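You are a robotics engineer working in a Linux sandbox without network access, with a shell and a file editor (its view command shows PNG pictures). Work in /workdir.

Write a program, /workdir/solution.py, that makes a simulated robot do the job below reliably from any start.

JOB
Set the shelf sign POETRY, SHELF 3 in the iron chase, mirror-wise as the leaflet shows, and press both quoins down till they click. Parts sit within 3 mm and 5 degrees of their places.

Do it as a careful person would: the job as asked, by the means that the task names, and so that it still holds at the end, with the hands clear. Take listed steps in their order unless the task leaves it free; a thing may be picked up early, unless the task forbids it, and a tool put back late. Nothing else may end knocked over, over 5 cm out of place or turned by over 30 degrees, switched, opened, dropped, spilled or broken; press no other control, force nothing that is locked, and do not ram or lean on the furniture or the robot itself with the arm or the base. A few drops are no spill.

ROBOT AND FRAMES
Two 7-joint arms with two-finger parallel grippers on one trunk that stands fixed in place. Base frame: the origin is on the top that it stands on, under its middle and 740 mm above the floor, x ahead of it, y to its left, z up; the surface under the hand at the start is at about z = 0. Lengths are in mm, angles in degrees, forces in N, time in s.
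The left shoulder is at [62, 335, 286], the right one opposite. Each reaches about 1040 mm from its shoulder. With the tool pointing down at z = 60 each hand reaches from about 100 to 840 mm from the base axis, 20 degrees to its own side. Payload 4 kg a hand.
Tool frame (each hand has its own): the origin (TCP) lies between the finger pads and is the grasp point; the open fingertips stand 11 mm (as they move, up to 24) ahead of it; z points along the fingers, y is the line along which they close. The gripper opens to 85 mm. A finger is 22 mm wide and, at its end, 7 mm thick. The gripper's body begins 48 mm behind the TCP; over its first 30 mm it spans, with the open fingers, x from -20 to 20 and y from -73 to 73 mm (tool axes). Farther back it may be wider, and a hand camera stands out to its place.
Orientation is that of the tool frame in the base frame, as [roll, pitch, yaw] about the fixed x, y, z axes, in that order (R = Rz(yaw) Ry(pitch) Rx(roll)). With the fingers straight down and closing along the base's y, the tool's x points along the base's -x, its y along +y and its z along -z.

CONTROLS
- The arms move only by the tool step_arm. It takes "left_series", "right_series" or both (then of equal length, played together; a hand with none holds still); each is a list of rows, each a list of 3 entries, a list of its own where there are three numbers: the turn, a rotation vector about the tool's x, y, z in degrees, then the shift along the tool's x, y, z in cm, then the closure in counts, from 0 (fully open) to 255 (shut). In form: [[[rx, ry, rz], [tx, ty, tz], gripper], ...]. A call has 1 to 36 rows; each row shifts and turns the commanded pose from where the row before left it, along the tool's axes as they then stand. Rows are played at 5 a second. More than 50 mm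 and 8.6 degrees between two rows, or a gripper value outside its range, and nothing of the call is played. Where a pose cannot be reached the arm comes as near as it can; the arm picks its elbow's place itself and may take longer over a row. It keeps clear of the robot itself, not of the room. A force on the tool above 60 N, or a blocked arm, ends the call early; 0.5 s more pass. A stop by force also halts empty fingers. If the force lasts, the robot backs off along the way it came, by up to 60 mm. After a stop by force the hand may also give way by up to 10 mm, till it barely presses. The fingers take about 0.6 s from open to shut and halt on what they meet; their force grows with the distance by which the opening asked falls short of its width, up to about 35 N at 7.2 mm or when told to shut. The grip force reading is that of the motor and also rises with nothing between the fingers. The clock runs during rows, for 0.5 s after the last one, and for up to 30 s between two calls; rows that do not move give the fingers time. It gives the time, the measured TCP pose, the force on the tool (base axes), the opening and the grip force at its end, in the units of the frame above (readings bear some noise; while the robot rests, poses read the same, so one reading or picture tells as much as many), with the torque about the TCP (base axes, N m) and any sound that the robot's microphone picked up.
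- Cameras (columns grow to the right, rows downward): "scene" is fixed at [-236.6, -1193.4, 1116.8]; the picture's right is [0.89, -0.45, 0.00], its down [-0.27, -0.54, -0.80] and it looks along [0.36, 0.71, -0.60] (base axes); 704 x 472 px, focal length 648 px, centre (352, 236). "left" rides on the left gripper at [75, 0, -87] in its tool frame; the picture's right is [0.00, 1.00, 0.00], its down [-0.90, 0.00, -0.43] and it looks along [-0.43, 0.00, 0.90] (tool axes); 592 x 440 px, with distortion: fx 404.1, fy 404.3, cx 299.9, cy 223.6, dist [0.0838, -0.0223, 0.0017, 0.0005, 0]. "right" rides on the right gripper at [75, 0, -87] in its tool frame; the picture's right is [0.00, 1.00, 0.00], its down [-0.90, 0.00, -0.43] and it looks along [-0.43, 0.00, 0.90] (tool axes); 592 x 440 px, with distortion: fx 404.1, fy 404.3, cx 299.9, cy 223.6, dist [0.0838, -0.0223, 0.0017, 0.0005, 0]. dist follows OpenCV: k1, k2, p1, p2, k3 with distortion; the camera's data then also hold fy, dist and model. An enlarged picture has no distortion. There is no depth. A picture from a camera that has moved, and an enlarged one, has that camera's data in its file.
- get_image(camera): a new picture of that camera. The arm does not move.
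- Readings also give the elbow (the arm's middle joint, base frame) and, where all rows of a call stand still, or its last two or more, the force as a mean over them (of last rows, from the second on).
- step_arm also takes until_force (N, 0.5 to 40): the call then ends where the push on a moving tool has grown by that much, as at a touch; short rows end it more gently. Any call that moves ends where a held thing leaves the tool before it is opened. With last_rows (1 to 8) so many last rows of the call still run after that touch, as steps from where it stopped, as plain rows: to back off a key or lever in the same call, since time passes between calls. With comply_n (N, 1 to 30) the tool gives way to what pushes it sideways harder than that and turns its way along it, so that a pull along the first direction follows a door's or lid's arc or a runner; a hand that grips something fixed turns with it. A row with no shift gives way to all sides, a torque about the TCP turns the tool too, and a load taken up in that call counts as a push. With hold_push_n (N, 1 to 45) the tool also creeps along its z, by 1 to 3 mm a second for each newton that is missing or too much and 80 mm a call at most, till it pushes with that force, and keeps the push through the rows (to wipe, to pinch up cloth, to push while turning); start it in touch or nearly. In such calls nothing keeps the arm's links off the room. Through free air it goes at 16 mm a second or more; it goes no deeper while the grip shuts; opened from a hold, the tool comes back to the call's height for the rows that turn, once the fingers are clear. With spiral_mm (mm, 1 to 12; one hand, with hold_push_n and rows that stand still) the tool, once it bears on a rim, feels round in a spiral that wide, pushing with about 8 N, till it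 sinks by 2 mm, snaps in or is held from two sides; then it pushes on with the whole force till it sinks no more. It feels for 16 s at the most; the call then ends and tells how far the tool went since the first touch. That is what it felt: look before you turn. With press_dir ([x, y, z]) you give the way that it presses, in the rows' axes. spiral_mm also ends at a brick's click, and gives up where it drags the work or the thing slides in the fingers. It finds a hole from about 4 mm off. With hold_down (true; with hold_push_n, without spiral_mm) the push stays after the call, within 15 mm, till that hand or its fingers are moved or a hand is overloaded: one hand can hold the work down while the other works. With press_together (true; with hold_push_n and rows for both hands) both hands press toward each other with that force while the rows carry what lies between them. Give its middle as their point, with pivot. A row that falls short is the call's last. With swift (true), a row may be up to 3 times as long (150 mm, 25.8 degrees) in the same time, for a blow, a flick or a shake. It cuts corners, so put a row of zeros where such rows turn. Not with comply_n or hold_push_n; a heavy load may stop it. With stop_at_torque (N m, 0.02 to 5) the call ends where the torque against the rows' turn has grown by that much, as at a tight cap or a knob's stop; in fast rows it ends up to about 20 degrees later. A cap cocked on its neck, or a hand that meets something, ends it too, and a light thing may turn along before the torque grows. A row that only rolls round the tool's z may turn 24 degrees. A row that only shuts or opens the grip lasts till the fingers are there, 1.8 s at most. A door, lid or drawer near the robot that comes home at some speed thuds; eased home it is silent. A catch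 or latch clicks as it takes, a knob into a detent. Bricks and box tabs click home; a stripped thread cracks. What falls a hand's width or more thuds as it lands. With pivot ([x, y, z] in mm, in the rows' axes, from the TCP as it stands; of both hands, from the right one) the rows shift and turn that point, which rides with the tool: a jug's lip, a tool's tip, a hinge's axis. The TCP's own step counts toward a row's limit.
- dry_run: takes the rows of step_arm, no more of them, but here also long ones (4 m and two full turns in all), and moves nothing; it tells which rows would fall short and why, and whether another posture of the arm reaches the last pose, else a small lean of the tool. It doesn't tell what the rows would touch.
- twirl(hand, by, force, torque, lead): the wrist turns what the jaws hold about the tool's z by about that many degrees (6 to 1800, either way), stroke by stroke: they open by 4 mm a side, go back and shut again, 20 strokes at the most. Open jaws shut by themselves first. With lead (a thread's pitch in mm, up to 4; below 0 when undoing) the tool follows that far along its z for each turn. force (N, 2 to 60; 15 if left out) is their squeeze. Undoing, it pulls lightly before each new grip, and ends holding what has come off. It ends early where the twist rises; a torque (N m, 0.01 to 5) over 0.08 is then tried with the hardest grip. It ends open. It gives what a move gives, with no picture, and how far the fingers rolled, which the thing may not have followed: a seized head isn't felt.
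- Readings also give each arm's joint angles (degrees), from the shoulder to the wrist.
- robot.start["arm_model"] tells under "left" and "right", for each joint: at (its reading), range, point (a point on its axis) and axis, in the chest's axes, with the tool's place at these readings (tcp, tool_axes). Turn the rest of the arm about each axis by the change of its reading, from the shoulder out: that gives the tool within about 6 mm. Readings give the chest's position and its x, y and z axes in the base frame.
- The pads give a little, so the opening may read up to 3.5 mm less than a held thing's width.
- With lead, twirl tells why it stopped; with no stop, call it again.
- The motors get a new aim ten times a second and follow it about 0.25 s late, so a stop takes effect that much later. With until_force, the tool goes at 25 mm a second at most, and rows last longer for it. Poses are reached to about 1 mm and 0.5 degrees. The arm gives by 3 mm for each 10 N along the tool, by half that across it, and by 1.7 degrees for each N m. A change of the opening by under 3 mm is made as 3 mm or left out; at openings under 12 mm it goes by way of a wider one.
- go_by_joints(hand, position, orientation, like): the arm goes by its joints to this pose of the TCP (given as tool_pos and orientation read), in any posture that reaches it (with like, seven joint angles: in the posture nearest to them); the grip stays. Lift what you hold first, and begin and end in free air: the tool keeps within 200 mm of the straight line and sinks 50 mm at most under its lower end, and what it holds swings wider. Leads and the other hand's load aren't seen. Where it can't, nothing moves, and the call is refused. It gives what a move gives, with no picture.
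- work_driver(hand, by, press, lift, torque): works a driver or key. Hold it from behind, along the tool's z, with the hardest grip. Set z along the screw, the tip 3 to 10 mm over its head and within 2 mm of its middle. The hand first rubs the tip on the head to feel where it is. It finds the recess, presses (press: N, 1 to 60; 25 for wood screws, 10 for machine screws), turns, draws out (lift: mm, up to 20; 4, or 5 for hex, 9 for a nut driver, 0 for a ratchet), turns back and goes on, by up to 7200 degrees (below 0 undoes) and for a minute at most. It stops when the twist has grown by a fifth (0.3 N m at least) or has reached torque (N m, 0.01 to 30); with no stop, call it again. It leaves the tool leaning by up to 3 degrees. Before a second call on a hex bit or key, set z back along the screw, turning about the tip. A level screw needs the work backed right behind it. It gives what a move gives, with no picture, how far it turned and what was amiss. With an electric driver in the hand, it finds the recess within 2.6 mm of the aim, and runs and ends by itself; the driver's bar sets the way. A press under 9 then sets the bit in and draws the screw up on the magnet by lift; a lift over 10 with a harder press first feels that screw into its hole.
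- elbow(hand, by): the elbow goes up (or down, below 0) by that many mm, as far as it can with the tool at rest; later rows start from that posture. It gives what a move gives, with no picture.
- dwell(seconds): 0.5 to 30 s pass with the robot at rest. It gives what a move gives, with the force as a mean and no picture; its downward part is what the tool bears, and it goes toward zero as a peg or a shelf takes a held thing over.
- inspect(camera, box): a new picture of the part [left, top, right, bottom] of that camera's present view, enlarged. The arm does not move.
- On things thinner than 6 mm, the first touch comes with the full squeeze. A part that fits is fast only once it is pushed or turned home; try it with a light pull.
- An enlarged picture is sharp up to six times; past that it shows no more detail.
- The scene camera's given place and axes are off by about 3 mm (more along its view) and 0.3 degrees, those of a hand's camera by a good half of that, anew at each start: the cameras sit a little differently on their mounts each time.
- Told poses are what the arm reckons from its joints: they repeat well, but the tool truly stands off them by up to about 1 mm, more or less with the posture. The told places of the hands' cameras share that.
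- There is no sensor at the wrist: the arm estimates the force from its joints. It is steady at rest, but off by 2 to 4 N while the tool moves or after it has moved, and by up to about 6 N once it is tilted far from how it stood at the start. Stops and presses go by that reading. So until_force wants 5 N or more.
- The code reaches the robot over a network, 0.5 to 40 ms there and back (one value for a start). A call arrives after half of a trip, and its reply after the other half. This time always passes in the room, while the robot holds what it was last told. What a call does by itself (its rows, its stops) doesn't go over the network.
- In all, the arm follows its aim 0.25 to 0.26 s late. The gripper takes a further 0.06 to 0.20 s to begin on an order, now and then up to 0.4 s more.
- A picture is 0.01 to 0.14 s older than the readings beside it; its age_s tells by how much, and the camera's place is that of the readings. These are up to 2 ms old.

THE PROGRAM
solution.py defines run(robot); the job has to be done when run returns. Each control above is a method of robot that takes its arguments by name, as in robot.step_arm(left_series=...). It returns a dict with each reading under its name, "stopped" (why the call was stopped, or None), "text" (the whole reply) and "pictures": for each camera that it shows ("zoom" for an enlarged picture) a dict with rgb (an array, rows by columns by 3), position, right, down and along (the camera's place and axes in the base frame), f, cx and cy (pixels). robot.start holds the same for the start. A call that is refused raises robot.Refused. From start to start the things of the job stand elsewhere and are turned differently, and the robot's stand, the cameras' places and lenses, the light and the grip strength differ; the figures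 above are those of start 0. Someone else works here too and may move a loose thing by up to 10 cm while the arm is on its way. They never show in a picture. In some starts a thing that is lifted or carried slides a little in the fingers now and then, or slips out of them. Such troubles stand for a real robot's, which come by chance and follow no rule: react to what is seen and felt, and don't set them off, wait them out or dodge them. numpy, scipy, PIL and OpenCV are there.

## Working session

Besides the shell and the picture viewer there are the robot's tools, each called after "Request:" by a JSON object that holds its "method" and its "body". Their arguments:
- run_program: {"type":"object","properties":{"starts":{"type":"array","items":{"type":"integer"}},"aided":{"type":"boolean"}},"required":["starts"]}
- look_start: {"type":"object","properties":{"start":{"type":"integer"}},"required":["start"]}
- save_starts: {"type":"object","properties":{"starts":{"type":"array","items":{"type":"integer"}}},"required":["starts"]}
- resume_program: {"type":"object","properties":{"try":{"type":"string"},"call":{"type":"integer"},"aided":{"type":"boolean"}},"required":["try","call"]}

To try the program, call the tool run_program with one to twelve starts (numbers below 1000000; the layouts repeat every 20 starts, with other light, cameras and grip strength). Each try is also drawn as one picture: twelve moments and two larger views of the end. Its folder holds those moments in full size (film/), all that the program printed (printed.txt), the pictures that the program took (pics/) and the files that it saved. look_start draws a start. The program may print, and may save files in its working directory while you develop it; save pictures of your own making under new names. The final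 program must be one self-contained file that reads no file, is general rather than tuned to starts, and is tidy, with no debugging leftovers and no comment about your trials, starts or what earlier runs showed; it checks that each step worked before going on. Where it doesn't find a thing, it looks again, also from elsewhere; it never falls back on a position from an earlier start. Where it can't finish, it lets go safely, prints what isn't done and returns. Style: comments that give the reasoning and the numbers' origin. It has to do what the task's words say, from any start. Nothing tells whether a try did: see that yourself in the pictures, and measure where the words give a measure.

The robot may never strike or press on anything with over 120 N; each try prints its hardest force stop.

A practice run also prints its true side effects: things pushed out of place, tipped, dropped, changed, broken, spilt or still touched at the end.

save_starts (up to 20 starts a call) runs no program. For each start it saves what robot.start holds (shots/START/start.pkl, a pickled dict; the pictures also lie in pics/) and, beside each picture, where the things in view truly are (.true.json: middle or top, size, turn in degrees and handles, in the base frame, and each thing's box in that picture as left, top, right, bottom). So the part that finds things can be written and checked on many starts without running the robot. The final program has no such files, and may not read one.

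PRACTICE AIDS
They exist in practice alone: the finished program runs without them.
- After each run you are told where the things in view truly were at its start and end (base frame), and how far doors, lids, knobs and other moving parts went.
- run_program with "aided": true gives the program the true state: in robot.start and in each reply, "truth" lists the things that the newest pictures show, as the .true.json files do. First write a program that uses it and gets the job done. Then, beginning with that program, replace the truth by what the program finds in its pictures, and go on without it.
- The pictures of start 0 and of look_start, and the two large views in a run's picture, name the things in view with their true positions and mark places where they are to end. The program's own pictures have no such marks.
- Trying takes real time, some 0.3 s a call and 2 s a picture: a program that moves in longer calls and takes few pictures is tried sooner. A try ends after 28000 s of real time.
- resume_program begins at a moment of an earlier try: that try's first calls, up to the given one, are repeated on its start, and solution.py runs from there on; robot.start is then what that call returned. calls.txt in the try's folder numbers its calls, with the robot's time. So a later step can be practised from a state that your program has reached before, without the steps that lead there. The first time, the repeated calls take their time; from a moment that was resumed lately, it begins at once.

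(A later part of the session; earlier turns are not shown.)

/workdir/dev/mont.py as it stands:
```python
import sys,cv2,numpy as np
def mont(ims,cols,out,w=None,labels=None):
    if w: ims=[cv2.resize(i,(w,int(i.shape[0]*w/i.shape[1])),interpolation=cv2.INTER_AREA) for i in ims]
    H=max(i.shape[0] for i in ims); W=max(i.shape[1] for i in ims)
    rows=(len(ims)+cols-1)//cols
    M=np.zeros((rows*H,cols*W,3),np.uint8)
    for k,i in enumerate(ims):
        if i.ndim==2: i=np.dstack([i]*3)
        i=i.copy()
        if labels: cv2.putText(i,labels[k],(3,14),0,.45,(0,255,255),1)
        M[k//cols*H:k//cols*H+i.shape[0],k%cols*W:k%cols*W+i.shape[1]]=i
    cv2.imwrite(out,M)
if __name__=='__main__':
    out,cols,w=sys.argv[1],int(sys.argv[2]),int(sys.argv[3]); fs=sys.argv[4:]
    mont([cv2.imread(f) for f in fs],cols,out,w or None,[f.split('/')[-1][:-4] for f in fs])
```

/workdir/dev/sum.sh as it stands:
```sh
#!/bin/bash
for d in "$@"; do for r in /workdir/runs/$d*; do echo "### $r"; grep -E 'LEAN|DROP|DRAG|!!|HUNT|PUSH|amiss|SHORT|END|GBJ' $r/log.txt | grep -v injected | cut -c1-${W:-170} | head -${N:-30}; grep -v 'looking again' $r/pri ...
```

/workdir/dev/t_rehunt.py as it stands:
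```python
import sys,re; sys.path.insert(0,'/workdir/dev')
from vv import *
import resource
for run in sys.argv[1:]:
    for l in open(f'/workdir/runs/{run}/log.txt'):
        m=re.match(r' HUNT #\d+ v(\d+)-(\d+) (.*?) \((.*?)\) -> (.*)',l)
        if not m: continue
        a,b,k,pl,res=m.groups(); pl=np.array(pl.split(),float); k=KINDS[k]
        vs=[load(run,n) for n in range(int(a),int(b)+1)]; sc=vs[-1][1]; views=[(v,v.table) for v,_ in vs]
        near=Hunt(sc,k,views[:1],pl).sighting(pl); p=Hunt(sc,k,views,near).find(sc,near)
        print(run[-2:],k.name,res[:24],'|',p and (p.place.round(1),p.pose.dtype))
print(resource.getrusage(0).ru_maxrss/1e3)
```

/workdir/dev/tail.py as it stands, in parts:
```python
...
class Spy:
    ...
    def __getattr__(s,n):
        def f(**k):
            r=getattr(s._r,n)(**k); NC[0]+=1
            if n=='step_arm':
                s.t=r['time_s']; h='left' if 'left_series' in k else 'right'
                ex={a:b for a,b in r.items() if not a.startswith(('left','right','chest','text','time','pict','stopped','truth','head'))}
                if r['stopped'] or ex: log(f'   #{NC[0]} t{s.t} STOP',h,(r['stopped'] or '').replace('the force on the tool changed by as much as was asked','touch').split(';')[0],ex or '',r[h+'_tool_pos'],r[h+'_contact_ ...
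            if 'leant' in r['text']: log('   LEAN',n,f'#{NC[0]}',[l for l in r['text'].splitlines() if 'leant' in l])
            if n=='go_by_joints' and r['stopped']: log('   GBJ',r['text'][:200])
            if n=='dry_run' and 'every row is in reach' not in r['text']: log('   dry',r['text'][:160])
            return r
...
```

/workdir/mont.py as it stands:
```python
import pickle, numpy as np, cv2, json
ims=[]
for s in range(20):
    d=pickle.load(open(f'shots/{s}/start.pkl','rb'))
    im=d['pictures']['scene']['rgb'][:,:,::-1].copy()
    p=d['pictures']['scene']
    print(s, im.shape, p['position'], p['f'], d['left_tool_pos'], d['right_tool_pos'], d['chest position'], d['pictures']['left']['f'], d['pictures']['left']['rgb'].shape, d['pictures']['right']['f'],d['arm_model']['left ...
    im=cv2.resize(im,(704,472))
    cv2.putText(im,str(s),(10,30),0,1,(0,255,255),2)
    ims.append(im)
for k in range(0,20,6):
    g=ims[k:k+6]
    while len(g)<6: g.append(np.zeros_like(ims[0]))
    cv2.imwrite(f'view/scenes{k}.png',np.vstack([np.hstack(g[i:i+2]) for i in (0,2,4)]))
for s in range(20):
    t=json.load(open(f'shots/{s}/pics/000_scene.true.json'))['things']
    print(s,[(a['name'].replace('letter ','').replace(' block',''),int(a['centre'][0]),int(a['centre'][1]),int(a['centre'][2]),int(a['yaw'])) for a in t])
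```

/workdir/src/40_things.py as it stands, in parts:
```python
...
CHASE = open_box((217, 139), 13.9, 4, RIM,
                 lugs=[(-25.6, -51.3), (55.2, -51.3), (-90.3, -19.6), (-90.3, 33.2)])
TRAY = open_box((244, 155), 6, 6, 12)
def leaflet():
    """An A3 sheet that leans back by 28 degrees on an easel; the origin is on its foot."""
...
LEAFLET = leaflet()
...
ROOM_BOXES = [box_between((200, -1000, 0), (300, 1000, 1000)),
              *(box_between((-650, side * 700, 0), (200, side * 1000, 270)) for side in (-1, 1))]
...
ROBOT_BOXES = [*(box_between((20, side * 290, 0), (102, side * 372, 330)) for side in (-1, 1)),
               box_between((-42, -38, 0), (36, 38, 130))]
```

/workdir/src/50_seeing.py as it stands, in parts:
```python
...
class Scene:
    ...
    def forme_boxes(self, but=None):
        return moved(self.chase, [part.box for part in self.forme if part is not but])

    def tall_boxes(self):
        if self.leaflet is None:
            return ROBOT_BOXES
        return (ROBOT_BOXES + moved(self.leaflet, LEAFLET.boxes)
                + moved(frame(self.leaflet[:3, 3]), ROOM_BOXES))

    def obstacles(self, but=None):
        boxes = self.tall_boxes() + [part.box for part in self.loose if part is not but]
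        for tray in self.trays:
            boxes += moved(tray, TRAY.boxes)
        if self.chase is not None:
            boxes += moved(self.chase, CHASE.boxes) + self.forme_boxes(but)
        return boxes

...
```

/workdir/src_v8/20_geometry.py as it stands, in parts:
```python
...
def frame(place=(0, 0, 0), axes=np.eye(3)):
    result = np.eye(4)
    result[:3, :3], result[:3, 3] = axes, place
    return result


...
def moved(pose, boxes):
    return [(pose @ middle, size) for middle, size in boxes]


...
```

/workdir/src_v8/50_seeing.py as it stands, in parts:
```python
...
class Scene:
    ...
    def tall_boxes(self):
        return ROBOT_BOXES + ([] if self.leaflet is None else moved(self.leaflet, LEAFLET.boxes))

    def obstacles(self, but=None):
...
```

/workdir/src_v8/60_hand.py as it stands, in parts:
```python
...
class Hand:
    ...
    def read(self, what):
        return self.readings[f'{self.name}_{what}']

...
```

View /workdir/view/a.png

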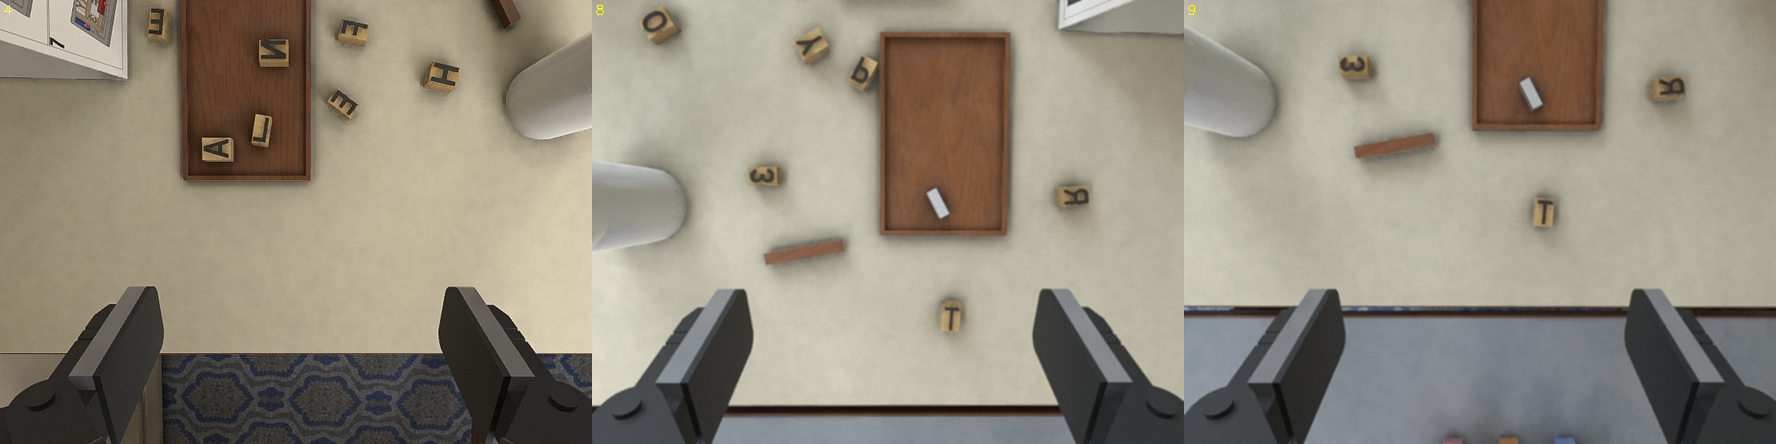

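```bash
cd /workdir; python3 - <<'EOF'
p='src/50_seeing.py'; s=open(p).read()
new="""        return ROBOT_BOXES + ([] if self.leaflet is None else moved(self.leaflet, LEAFLET.boxes))
"""
old="""        if self.leaflet is None:
            return ROBOT_BOXES
        return (ROBOT_BOXES + moved(self.leaflet, LEAFLET.boxes)
                + moved(frame(self.leaflet[:3, 3]), ROOM_BOXES))
"""
assert old in s
s=s.replace(old,new)
old="""        for tray in self.trays:
            boxes += moved(tray, TRAY.boxes)
        if self.chase is not None:
            boxes += moved(self.chase, CHASE.boxes) + self.forme_boxes(but)
"""
assert old in s
s=s.replace(old,"""        if self.leaflet is not None:
            boxes += moved(frame(self.leaflet[:3, 3]), ROOM_BOXES)
"""+old)
open(p,'w').write(s)
EOF
diff -r src_v8 src; python3 dev/t_203.py 041_start219 | tail -1 | cut -c1-80; timeout 300 python3 dev/t_room.py 219 228 218; python3 dev/t_rehunt.py 037_start66
python3 - <<'EOF'
import sys,glob,os; sys.path.insert(0,'dev')
import cv2
from mont import mont
fs=sorted(glob.glob('runs/042_start224/pics/*_zoom.png'))[11:19]
mont([cv2.resize(cv2.imread(f),None,fx=.66,fy=.66,interpolation=cv2.INTER_AREA) for f in fs],4,'view/a.png',labels=[os.path.basename(f)[:3] for f in fs])
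EOF
awk '{print $1,$2,$4}' runs/042_start224/calls.txt | sed -n 25,260p | tr '\n' ';' | sed 's/step_arm/s/g; s/inspect/I/g; s/dry_run/d/g; s/go_by_joints/GBJ/g'
```

```text
diff -r src_v8/40_things.py src/40_things.py
161a162,167
> # The room, from the leaflet's foot but square to the base, as the table is. The table ends
> # 200 mm behind the foot, at a wall that a wrist leaning outward could reach. To the sides it
> # ends at about 615, and from 730 on another desk's things may stand, as high as the leaflet.
> ROOM_BOXES = [box_between((200, -1000, 0), (300, 1000, 1000)),
>               *(box_between((-650, side * 700, 0), (200, side * 1000, 270)) for side in (-1, 1))]
> 
diff -r src_v8/50_seeing.py src/50_seeing.py
261a262,263
>         if self.leaflet is not None:
>             boxes += moved(frame(self.leaflet[:3, 3]), ROOM_BOXES)
219 missing {} extra [] trays 2 leaf ([565.0, 94.0], -1.0) err [2.53 0.97] [5.01
219 22 . [T -132,-660* Lslot->Lspot] ....
228 22 .... [quad 63,-274 Lspot->Lspot]  [quad 163,-274* Lspot->LNONE] 
218 22 .. [E 74,260 Lspot->Lspot]  [E 174,260* Lspot->LNONE] 
66 P (393.6 -106.9 17.0)h97.9 | (array([ 393.8, -106.8,   17. ]), dtype('float64'))
66 P (490.1 -210.5 17.0)h-161 | (array([ 490.1, -210.5,   17. ]), dtype('float64'))
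66 E (390.6 345.0 17.5)h-15.4 | (array([390.4, 344.9,  17.5]), dtype('float64'))
66 quad (327.3 66.6 36.2)h91.3 0 | (array([327.2,  66.6,  36.1]), dtype('float64'))
66 L (276.1 52.5 15.5)h-78.9  | (array([276.2,  52.5,  15.5]), dtype('float64'))
335.456
25 40.7 d;26 44.3 s;27 44.3 I;28 44.4 d;29 44.6 d;30 50.2 s;31 50.2 I;32 51.1 s;33 51.1 d;34 52.4 s;35 52.4 I;36 53.1 s;37 54.6 s;38 55.5 s;39 56.5 s;40 60.2 s;41 60.2 I;42 61.0 s;43 62.5 s;44 64.0 s;45 64.7 s;46 65.6 s;47 66.3 s;48 66.3 I;49 66.4 d;50 66.6 d;51 70.3 s;52 70.3 I;53 71.6 s;54 71.6 d;55 73.0 s;56 73.0 I;57 73.7 s;58 75.2 s;59 76.8 s;60 77.5 s;61 81.2 s;62 81.2 I;63 82.0 s;64 83.5 s;65 85.0 s;66 85.7 s;67 86.6 s;68 87.3 s;69 87.3 I;70 87.3 d;71 87.5 d;72 88.8 s;73 88.9 I;74 90.1 s;75 90.1 d;76 91.6 s;77 91.6 I;78 92.5 s;79 94.0 s;80 95.6 s;81 96.3 s;82 97.4 s;83 97.4 I;84 98.1 s;85 99.6 s;86 101.1 s;87 101.8 s;88 102.7 s;89 103.6 s;90 103.6 I;91 103.6 d;92 103.9 d;93 105.6 s;94 105.6 I;95 106.8 s;96 106.8 d;97 108.1 s;98 108.2 I;99 108.9 s;100 110.4 s;101 111.5 s;102 112.4 s;103 117.7 s;104 117.7 I;105 118.4 s;106 119.9 s;107 121.4 s;108 122.1 s;109 123.0 s;110 123.8 s;111 123.8 I;112 125.7 s;113 138.3 GBJ;114 138.4 d;115 138.6 d;116 145.0 s;117 145.0 I;118 146.3 s;119 146.4 d;120 148.5 s;121 148.5 I;122 149.2 s;123 150.7 s;124 152.3 s;125 153.2 s;126 157.7 s;127 157.7 I;128 158.5 s;129 160.0 s;130 161.5 s;131 162.2 s;132 163.1 s;133 163.9 s;134 163.9 I;135 165.8 s;136 170.8 GBJ;137 170.8 d;138 171.0 d;139 176.8 s;140 176.8 I;141 178.0 s;142 178.1 d;143 182.2 s;144 182.2 I;145 182.9 s;146 184.4 s;147 185.5 s;148 186.2 s;149 193.9 s;150 193.9 I;151 194.7 s;152 196.2 s;153 197.7 s;154 198.4 s;155 199.3 s;156 200.1 s;157 200.1 I;158 202.1 s;159 207.0 GBJ;160 207.0 d;161 207.2 d;162 214.3 s;163 214.3 I;164 214.9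 d;165 216.6 s;166 216.6 I;167 217.5 s;168 219.2 s;169 220.8 s;170 221.7 s;171 226.6 s;172 226.6 I;173 227.3 s;174 228.8 s;175 230.3 s;176 231.0 s;177 232.1 s;178 232.8 s;179 232.8 I;180 232.9 d;181 232.9 d;182 233.1 d;183 236.6 s;184 236.6 I;185 237.6 s;186 237.7 d;187 243.7 s;188 243.7 I;189 244.4 s;190 245.9 s;191 247.4 s;192 248.6 s;193 250.0 s;194 250.2 d;195 253.6 s;196 253.6 I;197 253.8 d;198 253.9 d;199 254.1 d;200 258.1 s;201 258.1 I;202 258.5 d;203 260.6 s;204 260.6 I;205 260.9 d;206 261.1 d;207 263.2 s;208 263.2 I;209 264.2 s;210 264.2 d;211 267.1 s;212 267.1 I;213 268.0 s;214 269.5 s;215 270.9 s;216 271.8 s;217 275.4 s;218 275.4 I;219 276.2 s;220 277.7 s;221 279.2 s;222 279.9 s;223 280.8 s;224 281.6 s;225 281.6 I;226 281.9 d;227 283.3 s;228 283.3 I;229 283.5 d;230 283.7 d;231 284.9 s;232 284.9 I;233 285.2 d;234 286.7 s;235 286.7 I;236 287.4 s;237 288.9 s;238 290.1 s;239 291.0 s;240 292.2 s;241 292.2 I;242 293.0 s;243 294.4 s;244 295.9 s;245 296.7 s;246 298.1 s;247 298.8 s;248 298.8 I;249 299.0 d;250 300.4 s;251 300.4 I;252 300.6 d;253 304.5 s;254 305.2 s;255 306.8 s;256 308.5 s;257 309.2 s;258 310.3 s;259 310.3 I;260 312.2 s;
```

View /workdir/view/a.png

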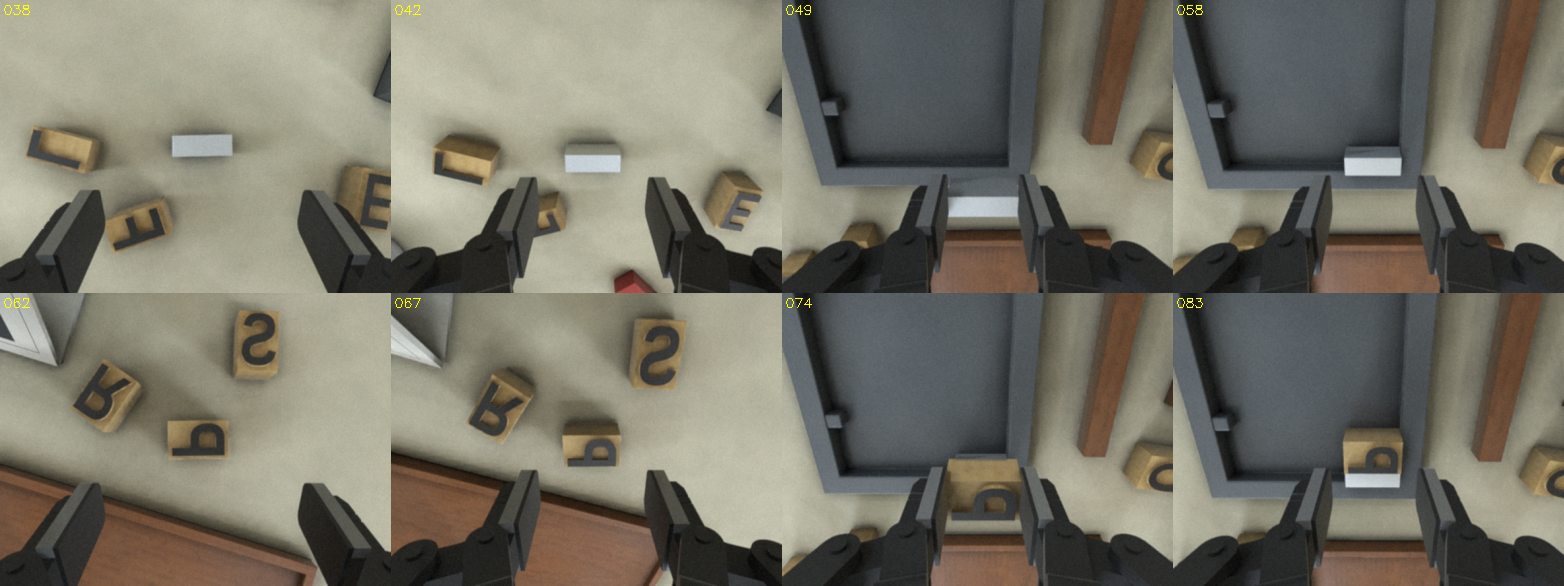

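```bash
cd /workdir; cat > dev/byc.py <<'EOF'
import sys,glob,os; sys.path.insert(0,'/workdir/dev')
import cv2
from mont import mont
r=glob.glob(f'/workdir/runs/{sys.argv[1]}')[0]; a,b=map(int,sys.argv[2:4])
calls=[int(l.split()[0]) for l in open(r+'/calls.txt') if 'inspect' in l]
fs=sorted(glob.glob(r+'/pics/*_zoom.png'),key=lambda f:int(os.path.basename(f).split('_')[0]))
sel=[(c,f) for c,f in zip(calls,fs) if a<=c<=b]
mont([cv2.resize(cv2.imread(f),(520,390),interpolation=cv2.INTER_AREA) for c,f in sel],3,'/workdir/view/a.png',labels=[str(c) for c,f in sel])
EOF
python3 dev/byc.py 042_start224 184 212
```

```text
(no output)
```

View /workdir/view/a.png

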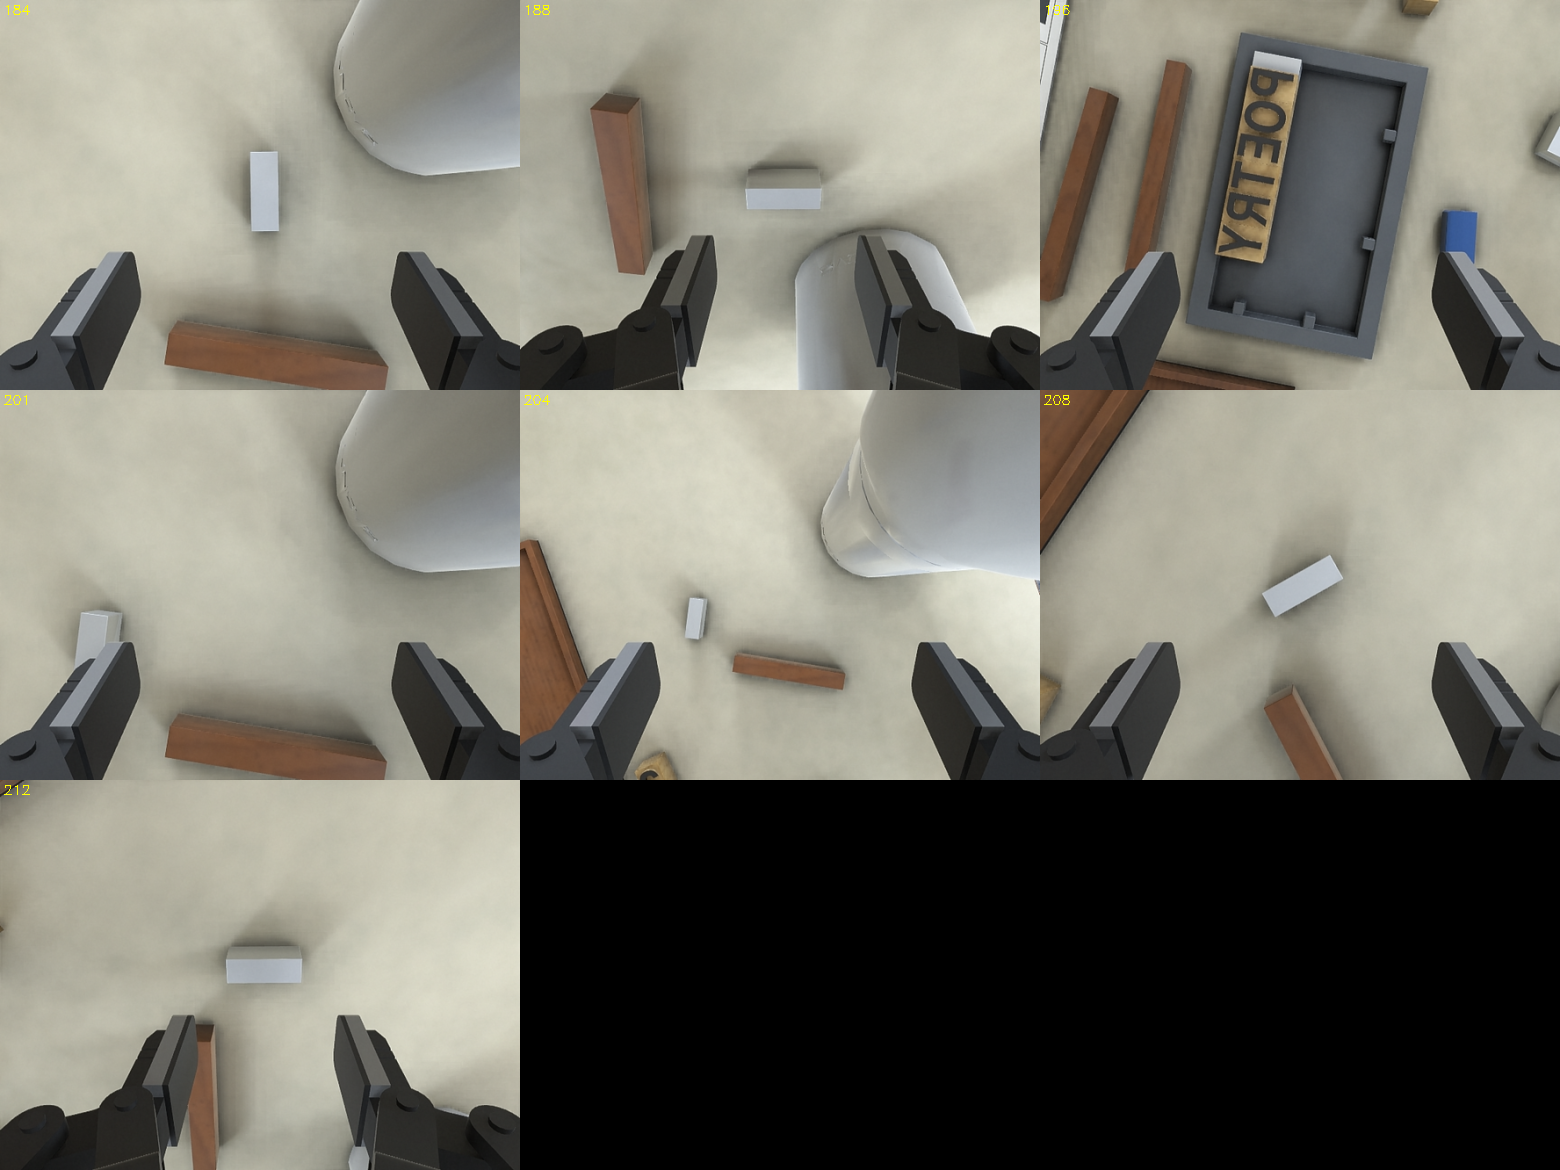

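```bash
cd /workdir; python3 - <<'EOF'
p='src/40_things.py'; s=open(p).read()
old=s[s.index("# The room, from"):s.index("ROOM_BOXES = ")]
new="""# The room, from the leaflet's foot but square to the base, as the table is. The table ends
# 200 mm behind the foot, at a wall that a wrist leaning outward could reach. To the sides it
# ends within 700 mm; beyond that, another desk's things may stand as high as the leaflet.
"""
open(p,'w').write(s.replace(old,new))
EOF
python3 dev/build.py dev/tail.py
```

```text
2286 lines
```

Request:
{"method": "run_program", "body": {"starts": [228,238,230,231,234,237,246,247]}}

```text
start 228: the program ran to its end; ended at 736 s after 608 calls; force stops 0; side effects: none; picture: runs/045_start228/film.png
truly, at the start (base frame, mm): iron chase middle [379.0, -48.0, 8.0], turned -88.0 degrees; narrow quad middle [406.0, 256.0, 15.0], turned -28.0 degrees; letter p block middle [271.0, -62.0, 12.0], turned -129.0 degrees; letter o block middle [537.0, -297.0, 12.0], turned -4.0 degrees; letter e block middle [527.0, 37.0, 12.0], turned -54.0 degrees; letter t block middle [355.0, -363.0, 18.0], turned -137.0 degrees; letter r block middle [569.0, -387.0, 12.0], turned -101.0 degrees; letter y block middle [175.0, -295.0, 12.0], turned 92.0 degrees; narrow quad middle [634.0, -345.0, 9.0], turned 169.0 degrees; long reglet middle [489.0, -88.0, 9.0], turned -86.0 degrees; letter s block middle [262.0, -471.0, 12.0], turned -161.0 degrees; letter h block middle [204.0, 136.0, 12.0], turned -132.0 degrees; letter e block middle [540.0, 320.0, 12.0], turned 174.0 degrees; letter l block middle [336.0, 384.0, 12.0], turned -130.0 degrees; letter f block middle [218.0, 193.0, 12.0], turned -163.0 degrees; word space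 block middle [256.0, 22.0, 9.0], turned -133.0 degrees
truly, at the end (base frame, mm): iron chase middle [379.0, -48.0, 8.0], turned -88.0 degrees; narrow quad middle [420.0, -136.0, 13.0], turned -88.0 degrees; letter p block middle [420.0, -119.0, 16.0], turned -88.0 degrees; letter o block middle [419.0, -96.0, 16.0], turned 92.0 degrees; letter e block middle [418.0, -74.0, 16.0], turned -88.0 degrees; letter t block middle [418.0, -53.0, 16.0], turned -88.0 degrees; letter r block middle [417.0, -30.0, 16.0], turned -88.0 degrees; letter y block middle [416.0, -7.0, 16.0], turned -88.0 degrees; narrow quad middle [416.0, 11.0, 13.0], turned 92.0 degrees; long reglet middle [394.0, -63.0, 13.0], turned -88.0 degrees; letter s block middle [372.0, -132.0, 16.0], turned -88.0 degrees; letter h block middle [371.0, -108.0, 16.0], turned -88.0 degrees; letter e block middle [371.0, -85.0, 16.0], turned -88.0 degrees; letter l block middle [370.0, -67.0, 16.0], turned -88.0 degrees; letter f block middle [370.0, -48.0, 16.0], turned -88.0 degrees; word space block middle [369.0, -22.0, 13.0], turned -88.0 degrees

start 238: the program ran to its end; ended at 939 s after 714 calls; force stops 0; side effects: none; picture: runs/045_start238/film.png
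truly, at the start (base frame, mm): iron chase middle [317.0, -30.0, 8.0], turned -93.0 degrees; narrow quad middle [197.0, 409.0, 9.0], turned -149.0 degrees; letter p block middle [494.0, -332.0, 12.0], turned 40.0 degrees; letter o block middle [134.0, -129.0, 12.0], turned -136.0 degrees; letter e block middle [596.0, 240.0, 12.0], turned -168.0 degrees; letter y block middle [367.0, -484.0, 12.0], turned 86.0 degrees; narrow quad middle [203.0, -75.0, 9.0], turned 68.0 degrees; long reglet middle [431.0, -42.0, 9.0], turned 89.0 degrees; letter s block middle [51.0, -211.0, 12.0], turned 78.0 degrees; letter h block middle [177.0, 132.0, 12.0], turned 116.0 degrees; letter e block middle [344.0, 323.0, 18.0], turned 64.0 degrees; letter l block middle [183.0, 236.0, 12.0], turned -13.0 degrees; letter f block middle [146.0, 298.0, 12.0], turned 104.0 degrees; figure three block middle [201.0, -304.0, 12.0], turned 150.0 degrees; long reglet middle [486.0, -60.0, 9.0], turned -96.0 degrees; short reglet middle [75.0, -75.0, 9.0], turned -167.0 degrees
truly, at the end (base frame, mm): iron chase middle [317.0, -30.0, 8.0], turned -93.0 degrees; narrow quad middle [359.0, 26.0, 13.0], turned -93.0 degrees; letter p block middle [352.0, -104.0, 16.0], turned -93.0 degrees; letter o block middle [353.0, -81.0, 16.0], turned -93.0 degrees; letter e block middle [306.0, -67.0, 16.0], turned -93.0 degrees; letter t block middle [356.0, -38.0, 16.0], turned -93.0 degrees; letter r block middle [357.0, -15.0, 16.0], turned -93.0 degrees; letter y block middle [358.0, 8.0, 16.0], turned -93.0 degrees; narrow quad middle [351.0, -121.0, 13.0], turned 87.0 degrees; long reglet middle [331.0, -46.0, 13.0], turned 87.0 degrees; letter s block middle [304.0, -113.0, 16.0], turned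 -93.0 degrees; letter h block middle [305.0, -89.0, 16.0], turned -93.0 degrees; letter e block middle [354.0, -59.0, 16.0], turned -93.0 degrees; letter l block middle [307.0, -48.0, 16.0], turned -93.0 degrees; letter f block middle [308.0, -29.0, 16.0], turned -93.0 degrees; word space block middle [309.0, -3.0, 13.0], turned -93.0 degrees

start 230: the program ran to its end; ended at 796 s after 655 calls; force stops 0; side effects: none; picture: runs/045_start230/film.png
truly, at the start (base frame, mm): iron chase middle [326.0, -73.0, 8.0], turned 85.0 degrees; narrow quad middle [409.0, 149.0, 15.0], turned -73.0 degrees; letter p block middle [125.0, -248.0, 12.0], turned 73.0 degrees; letter o block middle [442.0, -13.0, 12.0], turned 39.0 degrees; letter e block middle [245.0, 309.0, 12.0], turned -80.0 degrees; letter t block middle [499.0, -505.0, 12.0], turned 180.0 degrees; letter r block middle [241.0, -266.0, 12.0], turned 163.0 degrees; letter y block middle [398.0, -261.0, 18.0], turned -10.0 degrees; narrow quad middle [458.0, -201.0, 9.0], turned 172.0 degrees; long reglet middle [529.0, 211.0, 9.0], turned -85.0 degrees; letter s block middle [439.0, -507.0, 12.0], turned -105.0 degrees; letter h block middle [465.0, 195.0, 18.0], turned 80.0 degrees; letter e block middle [214.0, 100.0, 12.0], turned 28.0 degrees; letter l block middle [381.0, 293.0, 18.0], turned 95.0 degrees; letter f block middle [533.0, -229.0, 12.0], turned -7.0 degrees; word space block middle [285.0, 224.0, 9.0], turned 19.0 degrees
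truly, at the end (base frame, mm): iron chase middle [326.0, -73.0, 8.0], turned 85.0 degrees; narrow quad middle [295.0, 18.0, 13.0], turned -95.0 degrees; letter p block middle [293.0, 2.0, 16.0], turned 85.0 degrees; letter o block middle [291.0, -21.0, 16.0], turned -95.0 degrees; letter e block middle [289.0, -44.0, 16.0], turned 85.0 degrees; letter t block middle [287.0, -64.0, 16.0], turned 85.0 degrees; letter r block middle [286.0, -87.0, 16.0], turned 85.0 degrees; letter y block middle [284.0, -110.0, 16.0], turned 85.0 degrees; narrow quad middle [282.0, -128.0, 13.0], turned 85.0 degrees; long reglet middle [360.0, -61.0, 13.0], turned -95.0 degrees; letter s block middle [342.0, 9.0, 16.0], turned 85.0 degrees; letter h block middle [340.0, -15.0, 16.0], turned 85.0 degrees; letter e block middle [338.0, -37.0, 16.0], turned 85.0 degrees; letter l block middle [336.0, -56.0, 16.0], turned 85.0 degrees; letter f block middle [335.0, -75.0, 16.0], turned 85.0 degrees; word space block middle [333.0, -101.0, 13.0], turned 85.0 degrees
Not done: the quad seems to be off its place.
Not done: the P seems to be off its place.
Not done: the O seems to be off its place.
Not done: the E seems to be off its place.
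Not done: the T seems to be off its place.
Not done: the R seems to be off its place.
Not done: the Y seems to be off its place.
Not done: the quad seems to be off its place.
Not done: the long reglet seems to be off its place.
Not done: the S seems to be off its place.
Not done: the H seems to be off its place.
Not done: the E seems to be off its place.
Not done: the L seems to be off its place.
Not done: the F seems to be off its place.
Not done: the word space seems to be off its place.
Not done: the 3 seems to be off its place.
Not done: the long reglet seems to be off its place.
Not done: the short reglet seems to be off its place.
Not done: the blue quoin seems to be off its place.
Not done: the red quoin seems to be off its place.

start 231: the program ran to its end; ended at 765 s after 584 calls; force stops 0; side effects: none; picture: runs/045_start231/film.png
truly, at the start (base frame, mm): iron chase middle [373.0, -46.0, 8.0], turned -88.0 degrees; narrow quad middle [311.0, 180.0, 9.0], turned -99.0 degrees; letter p block middle [627.0, -269.0, 12.0], turned -45.0 degrees; letter o block middle [229.0, -38.0, 12.0], turned -177.0 degrees; letter e block middle [324.0, 121.0, 12.0], turned 30.0 degrees; letter t block middle [153.0, 29.0, 12.0], turned -39.0 degrees; letter r block middle [394.0, -476.0, 12.0], turned -25.0 degrees; letter y block middle [513.0, -149.0, 12.0], turned -88.0 degrees; narrow quad middle [204.0, -405.0, 9.0], turned -26.0 degrees; long reglet middle [512.0, -37.0, 9.0], turned -91.0 degrees; letter s block middle [385.0, -390.0, 18.0], turned 50.0 degrees; letter h block middle [640.0, 258.0, 12.0], turned 48.0 degrees; letter e block middle [283.0, 392.0, 12.0], turned 161.0 degrees; letter l block middle [263.0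, 39.0, 12.0], turned 114.0 degrees; letter f block middle [252.0, 118.0, 12.0], turned 129.0 degrees; word space block middle [215.0, 304.0, 9.0], turned -68.0 degrees
truly, at the end (base frame, mm): iron chase middle [373.0, -47.0, 8.0], turned -88.0 degrees; narrow quad middle [415.0, -134.0, 13.0], turned -88.0 degrees; letter p block middle [415.0, -117.0, 16.0], turned -88.0 degrees; letter o block middle [414.0, -94.0, 16.0], turned -88.0 degrees; letter e block middle [413.0, -72.0, 16.0], turned -88.0 degrees; letter t block middle [412.0, -51.0, 16.0], turned -88.0 degrees; letter r block middle [412.0, -29.0, 16.0], turned -88.0 degrees; letter y block middle [411.0, -5.0, 16.0], turned -88.0 degrees; narrow quad middle [410.0, 13.0, 13.0], turned 92.0 degrees; long reglet middle [341.0, -63.0, 13.0], turned -88.0 degrees; letter s block middle [367.0, -130.0, 16.0], turned -88.0 degrees; letter h block middle [366.0, -106.0, 16.0], turned -88.0 degrees; letter e block middle [365.0, -84.0, 16.0], turned -88.0 degrees; letter l block middle [365.0, -65.0, 16.0], turned -88.0 degrees; letter f block middle [364.0, -46.0, 16.0], turned -88.0 degrees; word space block middle [363.0, -20.0, 13.0], turned -88.0 degrees

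start 234: the program ran to its end; ended at 749 s after 606 calls; force stops 0; side effects: none; picture: runs/045_start234/film.png
truly, at the start (base frame, mm): iron chase middle [330.0, 78.0, 8.0], turned -91.0 degrees; narrow quad middle [493.0, 180.0, 9.0], turned -90.0 degrees; letter p block middle [503.0, -298.0, 12.0], turned 123.0 degrees; letter o block middle [138.0, -103.0, 12.0], turned -90.0 degrees; letter e block middle [83.0, 136.0, 12.0], turned 34.0 degrees; letter t block middle [84.0, 51.0, 12.0], turned 28.0 degrees; letter r block middle [239.0, -179.0, 12.0], turned 112.0 degrees; letter y block middle [413.0, -95.0, 18.0], turned 103.0 degrees; narrow quad middle [201.0, -91.0, 9.0], turned 107.0 degrees; long reglet middle [431.0, 112.0, 9.0], turned -89.0 degrees; letter s block middle [487.0, -111.0, 12.0], turned 76.0 degrees; letter h block middle [549.0, 394.0, 12.0], turned -136.0 degrees; letter e block middle [268.0, 237.0, 12.0], turned 10.0 degrees; letter l block middle [403.0, 395.0, 18.0], turned -42.0 degrees; letter f block middle [268.0, 319.0, 12.0], turned 167.0 degrees; word space block middle [193.0, 332.0, 9.0], turned 1.0 degrees
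truly, at the end (base frame, mm): iron chase middle [331.0, 78.0, 8.0], turned -91.0 degrees; narrow quad middle [370.0, 135.0, 13.0], turned -91.0 degrees; letter p block middle [368.0, 5.0, 16.0], turned -91.0 degrees; letter o block middle [368.0, 28.0, 16.0], turned -91.0 degrees; letter e block middle [321.0, 41.0, 16.0], turned -91.0 degrees; letter t block middle [369.0, 71.0, 16.0], turned -91.0 degrees; letter r block middle [370.0, 94.0, 16.0], turned -91.0 degrees; letter y block middle [370.0, 117.0, 16.0], turned -91.0 degrees; narrow quad middle [368.0, -12.0, 13.0], turned 89.0 degrees; long reglet middle [345.0, 62.0, 13.0], turned -91.0 degrees; letter s block middle [320.0, -5.0, 16.0], turned -91.0 degrees; letter h block middle [320.0, 19.0, 16.0], turned -91.0 degrees; letter e block middle [369.0, 51.0, 16.0], turned -91.0 degrees; letter l block middle [321.0, 60.0, 16.0], turned -91.0 degrees; letter f block middle [321.0, 79.0, 16.0], turned -91.0 degrees; word space block middle [322.0, 105.0, 13.0], turned 89.0 degrees

start 237: the program ran to its end; ended at 746 s after 593 calls; force stops 0; side effects: none; picture: runs/045_start237/film.png
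truly, at the start (base frame, mm): iron chase middle [315.0, -20.0, 8.0], turned -90.0 degrees; narrow quad middle [263.0, 270.0, 9.0], turned -43.0 degrees; letter p block middle [306.0, -501.0, 12.0], turned 33.0 degrees; letter o block middle [245.0, -435.0, 12.0], turned -26.0 degrees; letter e block middle [181.0, 22.0, 12.0], turned -32.0 degrees; letter t block middle [209.0, -69.0, 12.0], turned 63.0 degrees; letter r block middle [244.0, -359.0, 12.0], turned 74.0 degrees; letter y block middle [396.0, -389.0, 18.0], turned 97.0 degrees; narrow quad middle [216.0, -288.0, 9.0], turned -35.0 degrees; long reglet middle [424.0, 8.0, 9.0], turned -83.0 degrees; letter s block middle [151.0, -181.0, 12.0], turned 106.0 degrees; letter h block middle [189.0, 352.0, 12.0], turned 148.0 degrees; letter e block middle [225.0, 186.0, 12.0], turned -49.0 degrees; letter l block middle [343.0, 117.0, 12.0], turned -76.0 degrees; letter f block middle [470.0, 119.0, 12.0], turned 32.0 degrees; word space block middle [161.0, 274.0, 9.0], turned -32.0 degrees
truly, at the end (base frame, mm): iron chase middle [315.0, -20.0, 8.0], turned -90.0 degrees; narrow quad middle [354.0, -109.0, 13.0], turned -90.0 degrees; letter p block middle [354.0, -92.0, 16.0], turned -90.0 degrees; letter o block middle [354.0, -69.0, 16.0], turned 90.0 degrees; letter e block middle [306.0, -57.0, 16.0], turned -90.0 degrees; letter t block middle [354.0, -26.0, 16.0], turned -90.0 degrees; letter r block middle [354.0, -3.0, 16.0], turned -90.0 degrees; letter y block middle [354.0, 20.0, 16.0], turned -90.0 degrees; narrow quad middle [354.0, 38.0, 13.0], turned -90.0 degrees; long reglet middle [330.0, -35.0, 13.0], turned -90.0 degrees; letter s block middle [306.0, -104.0, 16.0], turned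 -90.0 degrees; letter h block middle [306.0, -80.0, 16.0], turned -90.0 degrees; letter e block middle [354.0, -47.0, 16.0], turned -90.0 degrees; letter l block middle [306.0, -38.0, 16.0], turned -90.0 degrees; letter f block middle [306.0, -19.0, 16.0], turned -90.0 degrees; word space block middle [306.0, 7.0, 13.0], turned 90.0 degrees

start 246: the program ran to its end; ended at 873 s after 687 calls; force stops 0; side effects: none; picture: runs/045_start246/film.png
truly, at the start (base frame, mm): iron chase middle [296.0, 18.0, 8.0], turned -88.0 degrees; narrow quad middle [333.0, 156.0, 9.0], turned -115.0 degrees; letter p block middle [393.0, -337.0, 18.0], turned 44.0 degrees; letter o block middle [479.0, -427.0, 12.0], turned 79.0 degrees; letter e block middle [381.0, 354.0, 18.0], turned -9.0 degrees; letter t block middle [44.0, -113.0, 12.0], turned 43.0 degrees; letter r block middle [219.0, -183.0, 12.0], turned 55.0 degrees; letter y block middle [411.0, -422.0, 12.0], turned 105.0 degrees; narrow quad middle [514.0, -324.0, 9.0], turned -45.0 degrees; long reglet middle [424.0, 11.0, 9.0], turned 81.0 degrees; letter s block middle [222.0, -378.0, 12.0], turned -34.0 degrees; letter h block middle [455.0, 125.0, 12.0], turned 81.0 degrees; letter e block middle [263.0, 194.0, 12.0], turned 127.0 degrees; letter l block middle [181.0, 226.0, 12.0], turned -61.0 degrees; letter f block middle [165.0, 73.0, 12.0], turned 31.0 degrees; word space block middle [249.0, 457.0, 9.0], turned -38.0 degrees
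truly, at the end (base frame, mm): iron chase middle [296.0, 18.0, 8.0], turned -88.0 degrees; narrow quad middle [338.0, -70.0, 13.0], turned -88.0 degrees; letter p block middle [337.0, -53.0, 16.0], turned -88.0 degrees; letter o block middle [336.0, -30.0, 16.0], turned -88.0 degrees; letter e block middle [336.0, -7.0, 16.0], turned -88.0 degrees; letter t block middle [335.0, 13.0, 16.0], turned -88.0 degrees; letter r block middle [334.0, 36.0, 16.0], turned -88.0 degrees; letter y block middle [334.0, 59.0, 16.0], turned -88.0 degrees; narrow quad middle [333.0, 78.0, 13.0], turned 92.0 degrees; long reglet middle [311.0, 3.0, 13.0], turned 92.0 degrees; letter s block middle [289.0, -66.0, 16.0], turned -88.0 degrees; letter h block middle [289.0, -42.0, 16.0], turned -88.0 degrees; letter e block middle [288.0, -19.0, 16.0], turned -88.0 degrees; letter l block middle [287.0, 0.0, 16.0], turned -88.0 degrees; letter f block middle [287.0, 18.0, 16.0], turned -88.0 degrees; word space block middle [286.0, 44.0, 13.0], turned -88.0 degrees

start 247: the program ran to its end; ended at 792 s after 606 calls; force stops 0; side effects: none; picture: runs/045_start247/film.png
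truly, at the start (base frame, mm): iron chase middle [326.0, 81.0, 8.0], turned -91.0 degrees; narrow quad middle [356.0, 398.0, 15.0], turned -148.0 degrees; letter p block middle [365.0, -380.0, 12.0], turned -100.0 degrees; letter o block middle [572.0, -208.0, 12.0], turned 7.0 degrees; letter e block middle [199.0, 482.0, 12.0], turned -113.0 degrees; letter r block middle [179.0, -73.0, 12.0], turned 119.0 degrees; letter y block middle [515.0, -178.0, 12.0], turned 82.0 degrees; narrow quad middle [403.0, -298.0, 15.0], turned -114.0 degrees; long reglet middle [429.0, 106.0, 9.0], turned -86.0 degrees; letter h block middle [159.0, 343.0, 12.0], turned -160.0 degrees; letter e block middle [298.0, 540.0, 12.0], turned 125.0 degrees; letter l block middle [513.0, 397.0, 12.0], turned 111.0 degrees; letter f block middle [243.0, 425.0, 12.0], turned -2.0 degrees; word space block middle [206.0, 121.0, 9.0], turned -156.0 degrees; figure three block middle [448.0, -377.0, 12.0], turned -124.0 degrees; long reglet middle [482.0, 83.0, 9.0], turned -97.0 degrees
truly, at the end (base frame, mm): iron chase middle [326.0, 81.0, 8.0], turned -91.0 degrees; narrow quad middle [366.0, 139.0, 13.0], turned -91.0 degrees; letter p block middle [364.0, 9.0, 16.0], turned -91.0 degrees; letter o block middle [364.0, 32.0, 16.0], turned 89.0 degrees; letter e block middle [316.0, 44.0, 16.0], turned -91.0 degrees; letter t block middle [365.0, 75.0, 16.0], turned -91.0 degrees; letter r block middle [365.0, 97.0, 16.0], turned -91.0 degrees; letter y block middle [366.0, 121.0, 16.0], turned -91.0 degrees; narrow quad middle [363.0, -8.0, 13.0], turned -91.0 degrees; long reglet middle [341.0, 66.0, 13.0], turned -91.0 degrees; letter s block middle [315.0, -2.0, 16.0], turned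 -91.0 degrees; letter h block middle [316.0, 22.0, 16.0], turned -91.0 degrees; letter e block middle [364.0, 54.0, 16.0], turned -91.0 degrees; letter l block middle [317.0, 63.0, 16.0], turned -91.0 degrees; letter f block middle [317.0, 82.0, 16.0], turned -91.0 degrees; word space block middle [317.0, 108.0, 13.0], turned -91.0 degrees
```

```bash
cd /workdir; W=150 N=14 bash dev/sum.sh 045 | grep -v "Not done"; echo; tail -32 runs/045_start230/log.txt | cut -c1-260; grep -n -E "survey|REVIEW" -A1 runs/045_start230/log.txt | cut -c1-130; python3 dev/verify.py 045 | cut -c1-100
```

```text
### /workdir/runs/045_start228
 PUSH #267 long reglet (0.1 15.4)
== END call 606 t 728.5 real 668 locked 2 peak 369900
### /workdir/runs/045_start230
 PUSH #247 long reglet (0.5 16.2)
== END call 653 t 787.1 real 723 locked 2 peak 368396
### /workdir/runs/045_start231
 PUSH #242 long reglet (0.4 17.4)
  !! pick_up #466 v91 Mishap the blue quoin is not where it was
== END call 582 t 757.7 real 696 locked 2 peak 374504
### /workdir/runs/045_start234
 PUSH #246 long reglet (0.4 15.5)
== END call 604 t 739.6 real 684 locked 2 peak 373060
### /workdir/runs/045_start237
 PUSH #227 long reglet (0.4 16.4)
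  !! put_in_chase #478 v94 Mishap the blue quoin did not go down
== END call 591 t 738.5 real 681 locked 2 peak 370476
### /workdir/runs/045_start238
 PUSH #225 long reglet (0.7 15.9)
  !! pick_up #287 v58 Mishap the E is not where it was
 PUSH #366 F (3.0 0.6)
  !! bring_on #587 v110 Mishap the right hand stopped: stopped in row 1 (right hand): the held thing left the tool; the commanded pose is now the meas
 HUNT #588 v111-115 blue quoin (222.4 178.0 0.0) -> (219.5 177.4 10.4)h74.0 0.84(0.0 0.0)1.2
== END call 712 t 931.3 real 819 locked 2 peak 388244
### /workdir/runs/045_start246
 PUSH #225 long reglet (1.1 16.5)
  !! bring_on #485 v94 Mishap the right hand stopped: stopped in row 1 (right hand): the held thing left the tool; the commanded pose is now the measu
 HUNT #486 v95-99 blue quoin (163.1 90.6 0.0) -> (137.3 99.6 7.5)h70.8up(0.9 -0.3 -0.0) 0.83(0.0 0.0)0.3
  !! pick_up #536 v104 Mishap the blue quoin is not where it was
 DRAG #554 blue quoin (160.0 89.0 7.5) -> (179.0 89.0 7.5)
== END call 685 t 865.9 real 775 locked 2 peak 363796
### /workdir/runs/045_start247
 PUSH #228 long reglet (0.0 17.0)
  !! pick_up #276 v54 Mishap the H is not where it was
== END call 604 t 784.5 real 695 locked 2 peak 365548

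 pick #581 v102 left (159.1 30.4 39.5)(227.7 0.0) -> (313.1 -159.3 46.7)(-4.8 0.0) slot op 13.9 w15.0 fit 0.84(0.1 0.6)0.3
   hold blue  v103 0.83 sag 1.9
   chase v103 0.84(-0.9 -0.1)0.1
   put (0.7 0.3 1.6) F [-2.7, -0.7, 0.4] op 13.9
   chase v104 0.81(0.2 0.3)0.2
   seat bl(0.3 0.5 0.1).89 
== 19 red quoin call 590 t 721.3 real 650
 exam v106 red quoin (177.0 -107.8 7.5)h148.9up(0.5 0.9 0.0) -> ['red quoin(175.6 -106.2 7.5)h149.7up(0.5 0.9 0.0)*'] gone []
 pick #604 v107 left (180.8 -97.1 20.7)(60.1 -30.0) -> (177.3 -123.6 20.2)(15.7 60.0) spot op 72.0 w71.6 fit 0.84(1.0 1.7)0.4
 exam v109 red quoin (190.6 -119.9 10.4)h106.0 -> ['red quoin(192.3 -119.6 10.4)h-73.8*'] gone []
 pick #623 v110 left (192.2 -120.0 39.5)(-73.7 0.0) -> (375.5 -62.2 46.7)(265.1 0.0) slot op 13.9 w15.0 fit 0.86(-0.1 -0.4)0.0
   hold red q v111 0.81 sag -0.8
   chase v111 0.80(0.6 0.2)0.5
   put (-0.5 0.8 3.3) F [-1.6, -2.4, 2.6] op 13.9
   chase v112 0.81(-0.6 -1.1)0.4
   seat re(0.8 0.1 0.0).90 DOUBT
== 20 press call 632 t 761.3 real 685
 REVIEW #632
   chase v113 0.82(-0.4 0.1)0.2
   forme qu(0.5 0.3 -0.4).92 P(0.2 0.1 0.5).79 O(0.2 0.1 0.3).77 E(0.5 -0.0 0.3).74 T(0.7 -0.0 1.3).75 R(0.8 -0.1 1.5).76 Y(1.1 -0.0 0.0).83 qu(0.9 0.0 0.0).92 lo(0.3 0.2 0.1).91 S(0.3 0.1 -0.3).82 H(0.3 0.0 -0.2).80 E(0.2 0.2 0.0).81 L(0.1 -0.1 -0.3).77 F(0.2
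 PRESS #635 blue quoin
   chase v114 0.79(0.8 0.7)0.3
   #640 t770.3 STOP left stopped in row 1 (left hand): touch  [311.2, -159.1, 49.7] [-0.9, 0.6, 1.8] 0.0
   #642 t774.5 STOP left  {'heard': 'snap'} [311.1, -160.1, 48.5] [-5.4, 10.8, 31.4] 0.0
 PRESS #643 red quoin
   chase v115 0.79(0.2 7.4)0.2
   #648 t782.3 STOP left stopped in row 1 (left hand): touch  [375.9, -62.7, 50.0] [0.6, -0.3, 0.3] 0.0
   #649 t784.4 STOP left  {'heard': 'snap'} [376.4, -63.0, 48.6] [-2.2, 4.4, 21.6] 0.0
 REVIEW #650
   chase v116 0.64(-0.4 -4.4)0.2
   forme qu(-3.8 0.2 -0.1).92 P(-4.2 -0.0 -0.0).82 O(-3.9 0.1 2.2).79 E(-3.9 0.2 -0.4).77 T(-3.5 0.1 0.5).78 R(-3.7 0.2 -0.2).78 Y(-3.3 0.2 0.0).85 qu(-3.4 0.4 1.1).92 lo(-3.7 0.4 -0.0).91 S(-4.1 0.2 -0.4).83 H(-4.2 0.2 0.9).77 E(-4.1 0.1 0.2).79 L(-4.4 0.1 0.
== END call 653 t 787.1 real 723 locked 2 peak 368396
2: REVIEW #0
3: survey v8 chase (326.9 -73.2 0.0)h85.3 trays 2 22 N(386,186) L(381,293) quad(409,149) Y(398,-261) word (284,225) O(443,-13) S(4
4-   chase v9 0.79(-0.7 -0.3)0.1 0.74(-0.8 -0.3)0.1
--
72: REVIEW #219
73-   chase v44 0.78(0.4 -0.5)0.5
--
83: REVIEW #244
84-   chase v49 0.79(0.4 0.0)0.1
--
145: REVIEW #405
146-   chase v79 0.78(-0.2 -0.2)0.0
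--
166: REVIEW #470
167-   chase v90 0.83(-0.1 -0.4)0.1
--
223: REVIEW #632
224-   chase v113 0.82(-0.4 0.1)0.2
--
234: REVIEW #650
235-   chase v116 0.64(-0.4 -4.4)0.2
228 chase 0.77 found 20 max mm 1.6 deg 2.1 | []
230 chase 0.82 found 20 max mm 1.0 deg 1.0 | ['Not done: the quad seems to be off its place.', 'Not 
231 chase 0.79 found 20 max mm 1.1 deg 1.9 | []
234 chase 0.81 found 20 max mm 1.3 deg 1.8 | []
237 chase 0.78 found 20 max mm 1.0 deg 2.5 | []
238 chase 0.81 found 20 max mm 1.2 deg 2.1 | []
246 chase 0.82 found 20 max mm 1.0 deg 1.7 | []
247 chase 0.80 found 20 max mm 0.8 deg 1.5 | []
```

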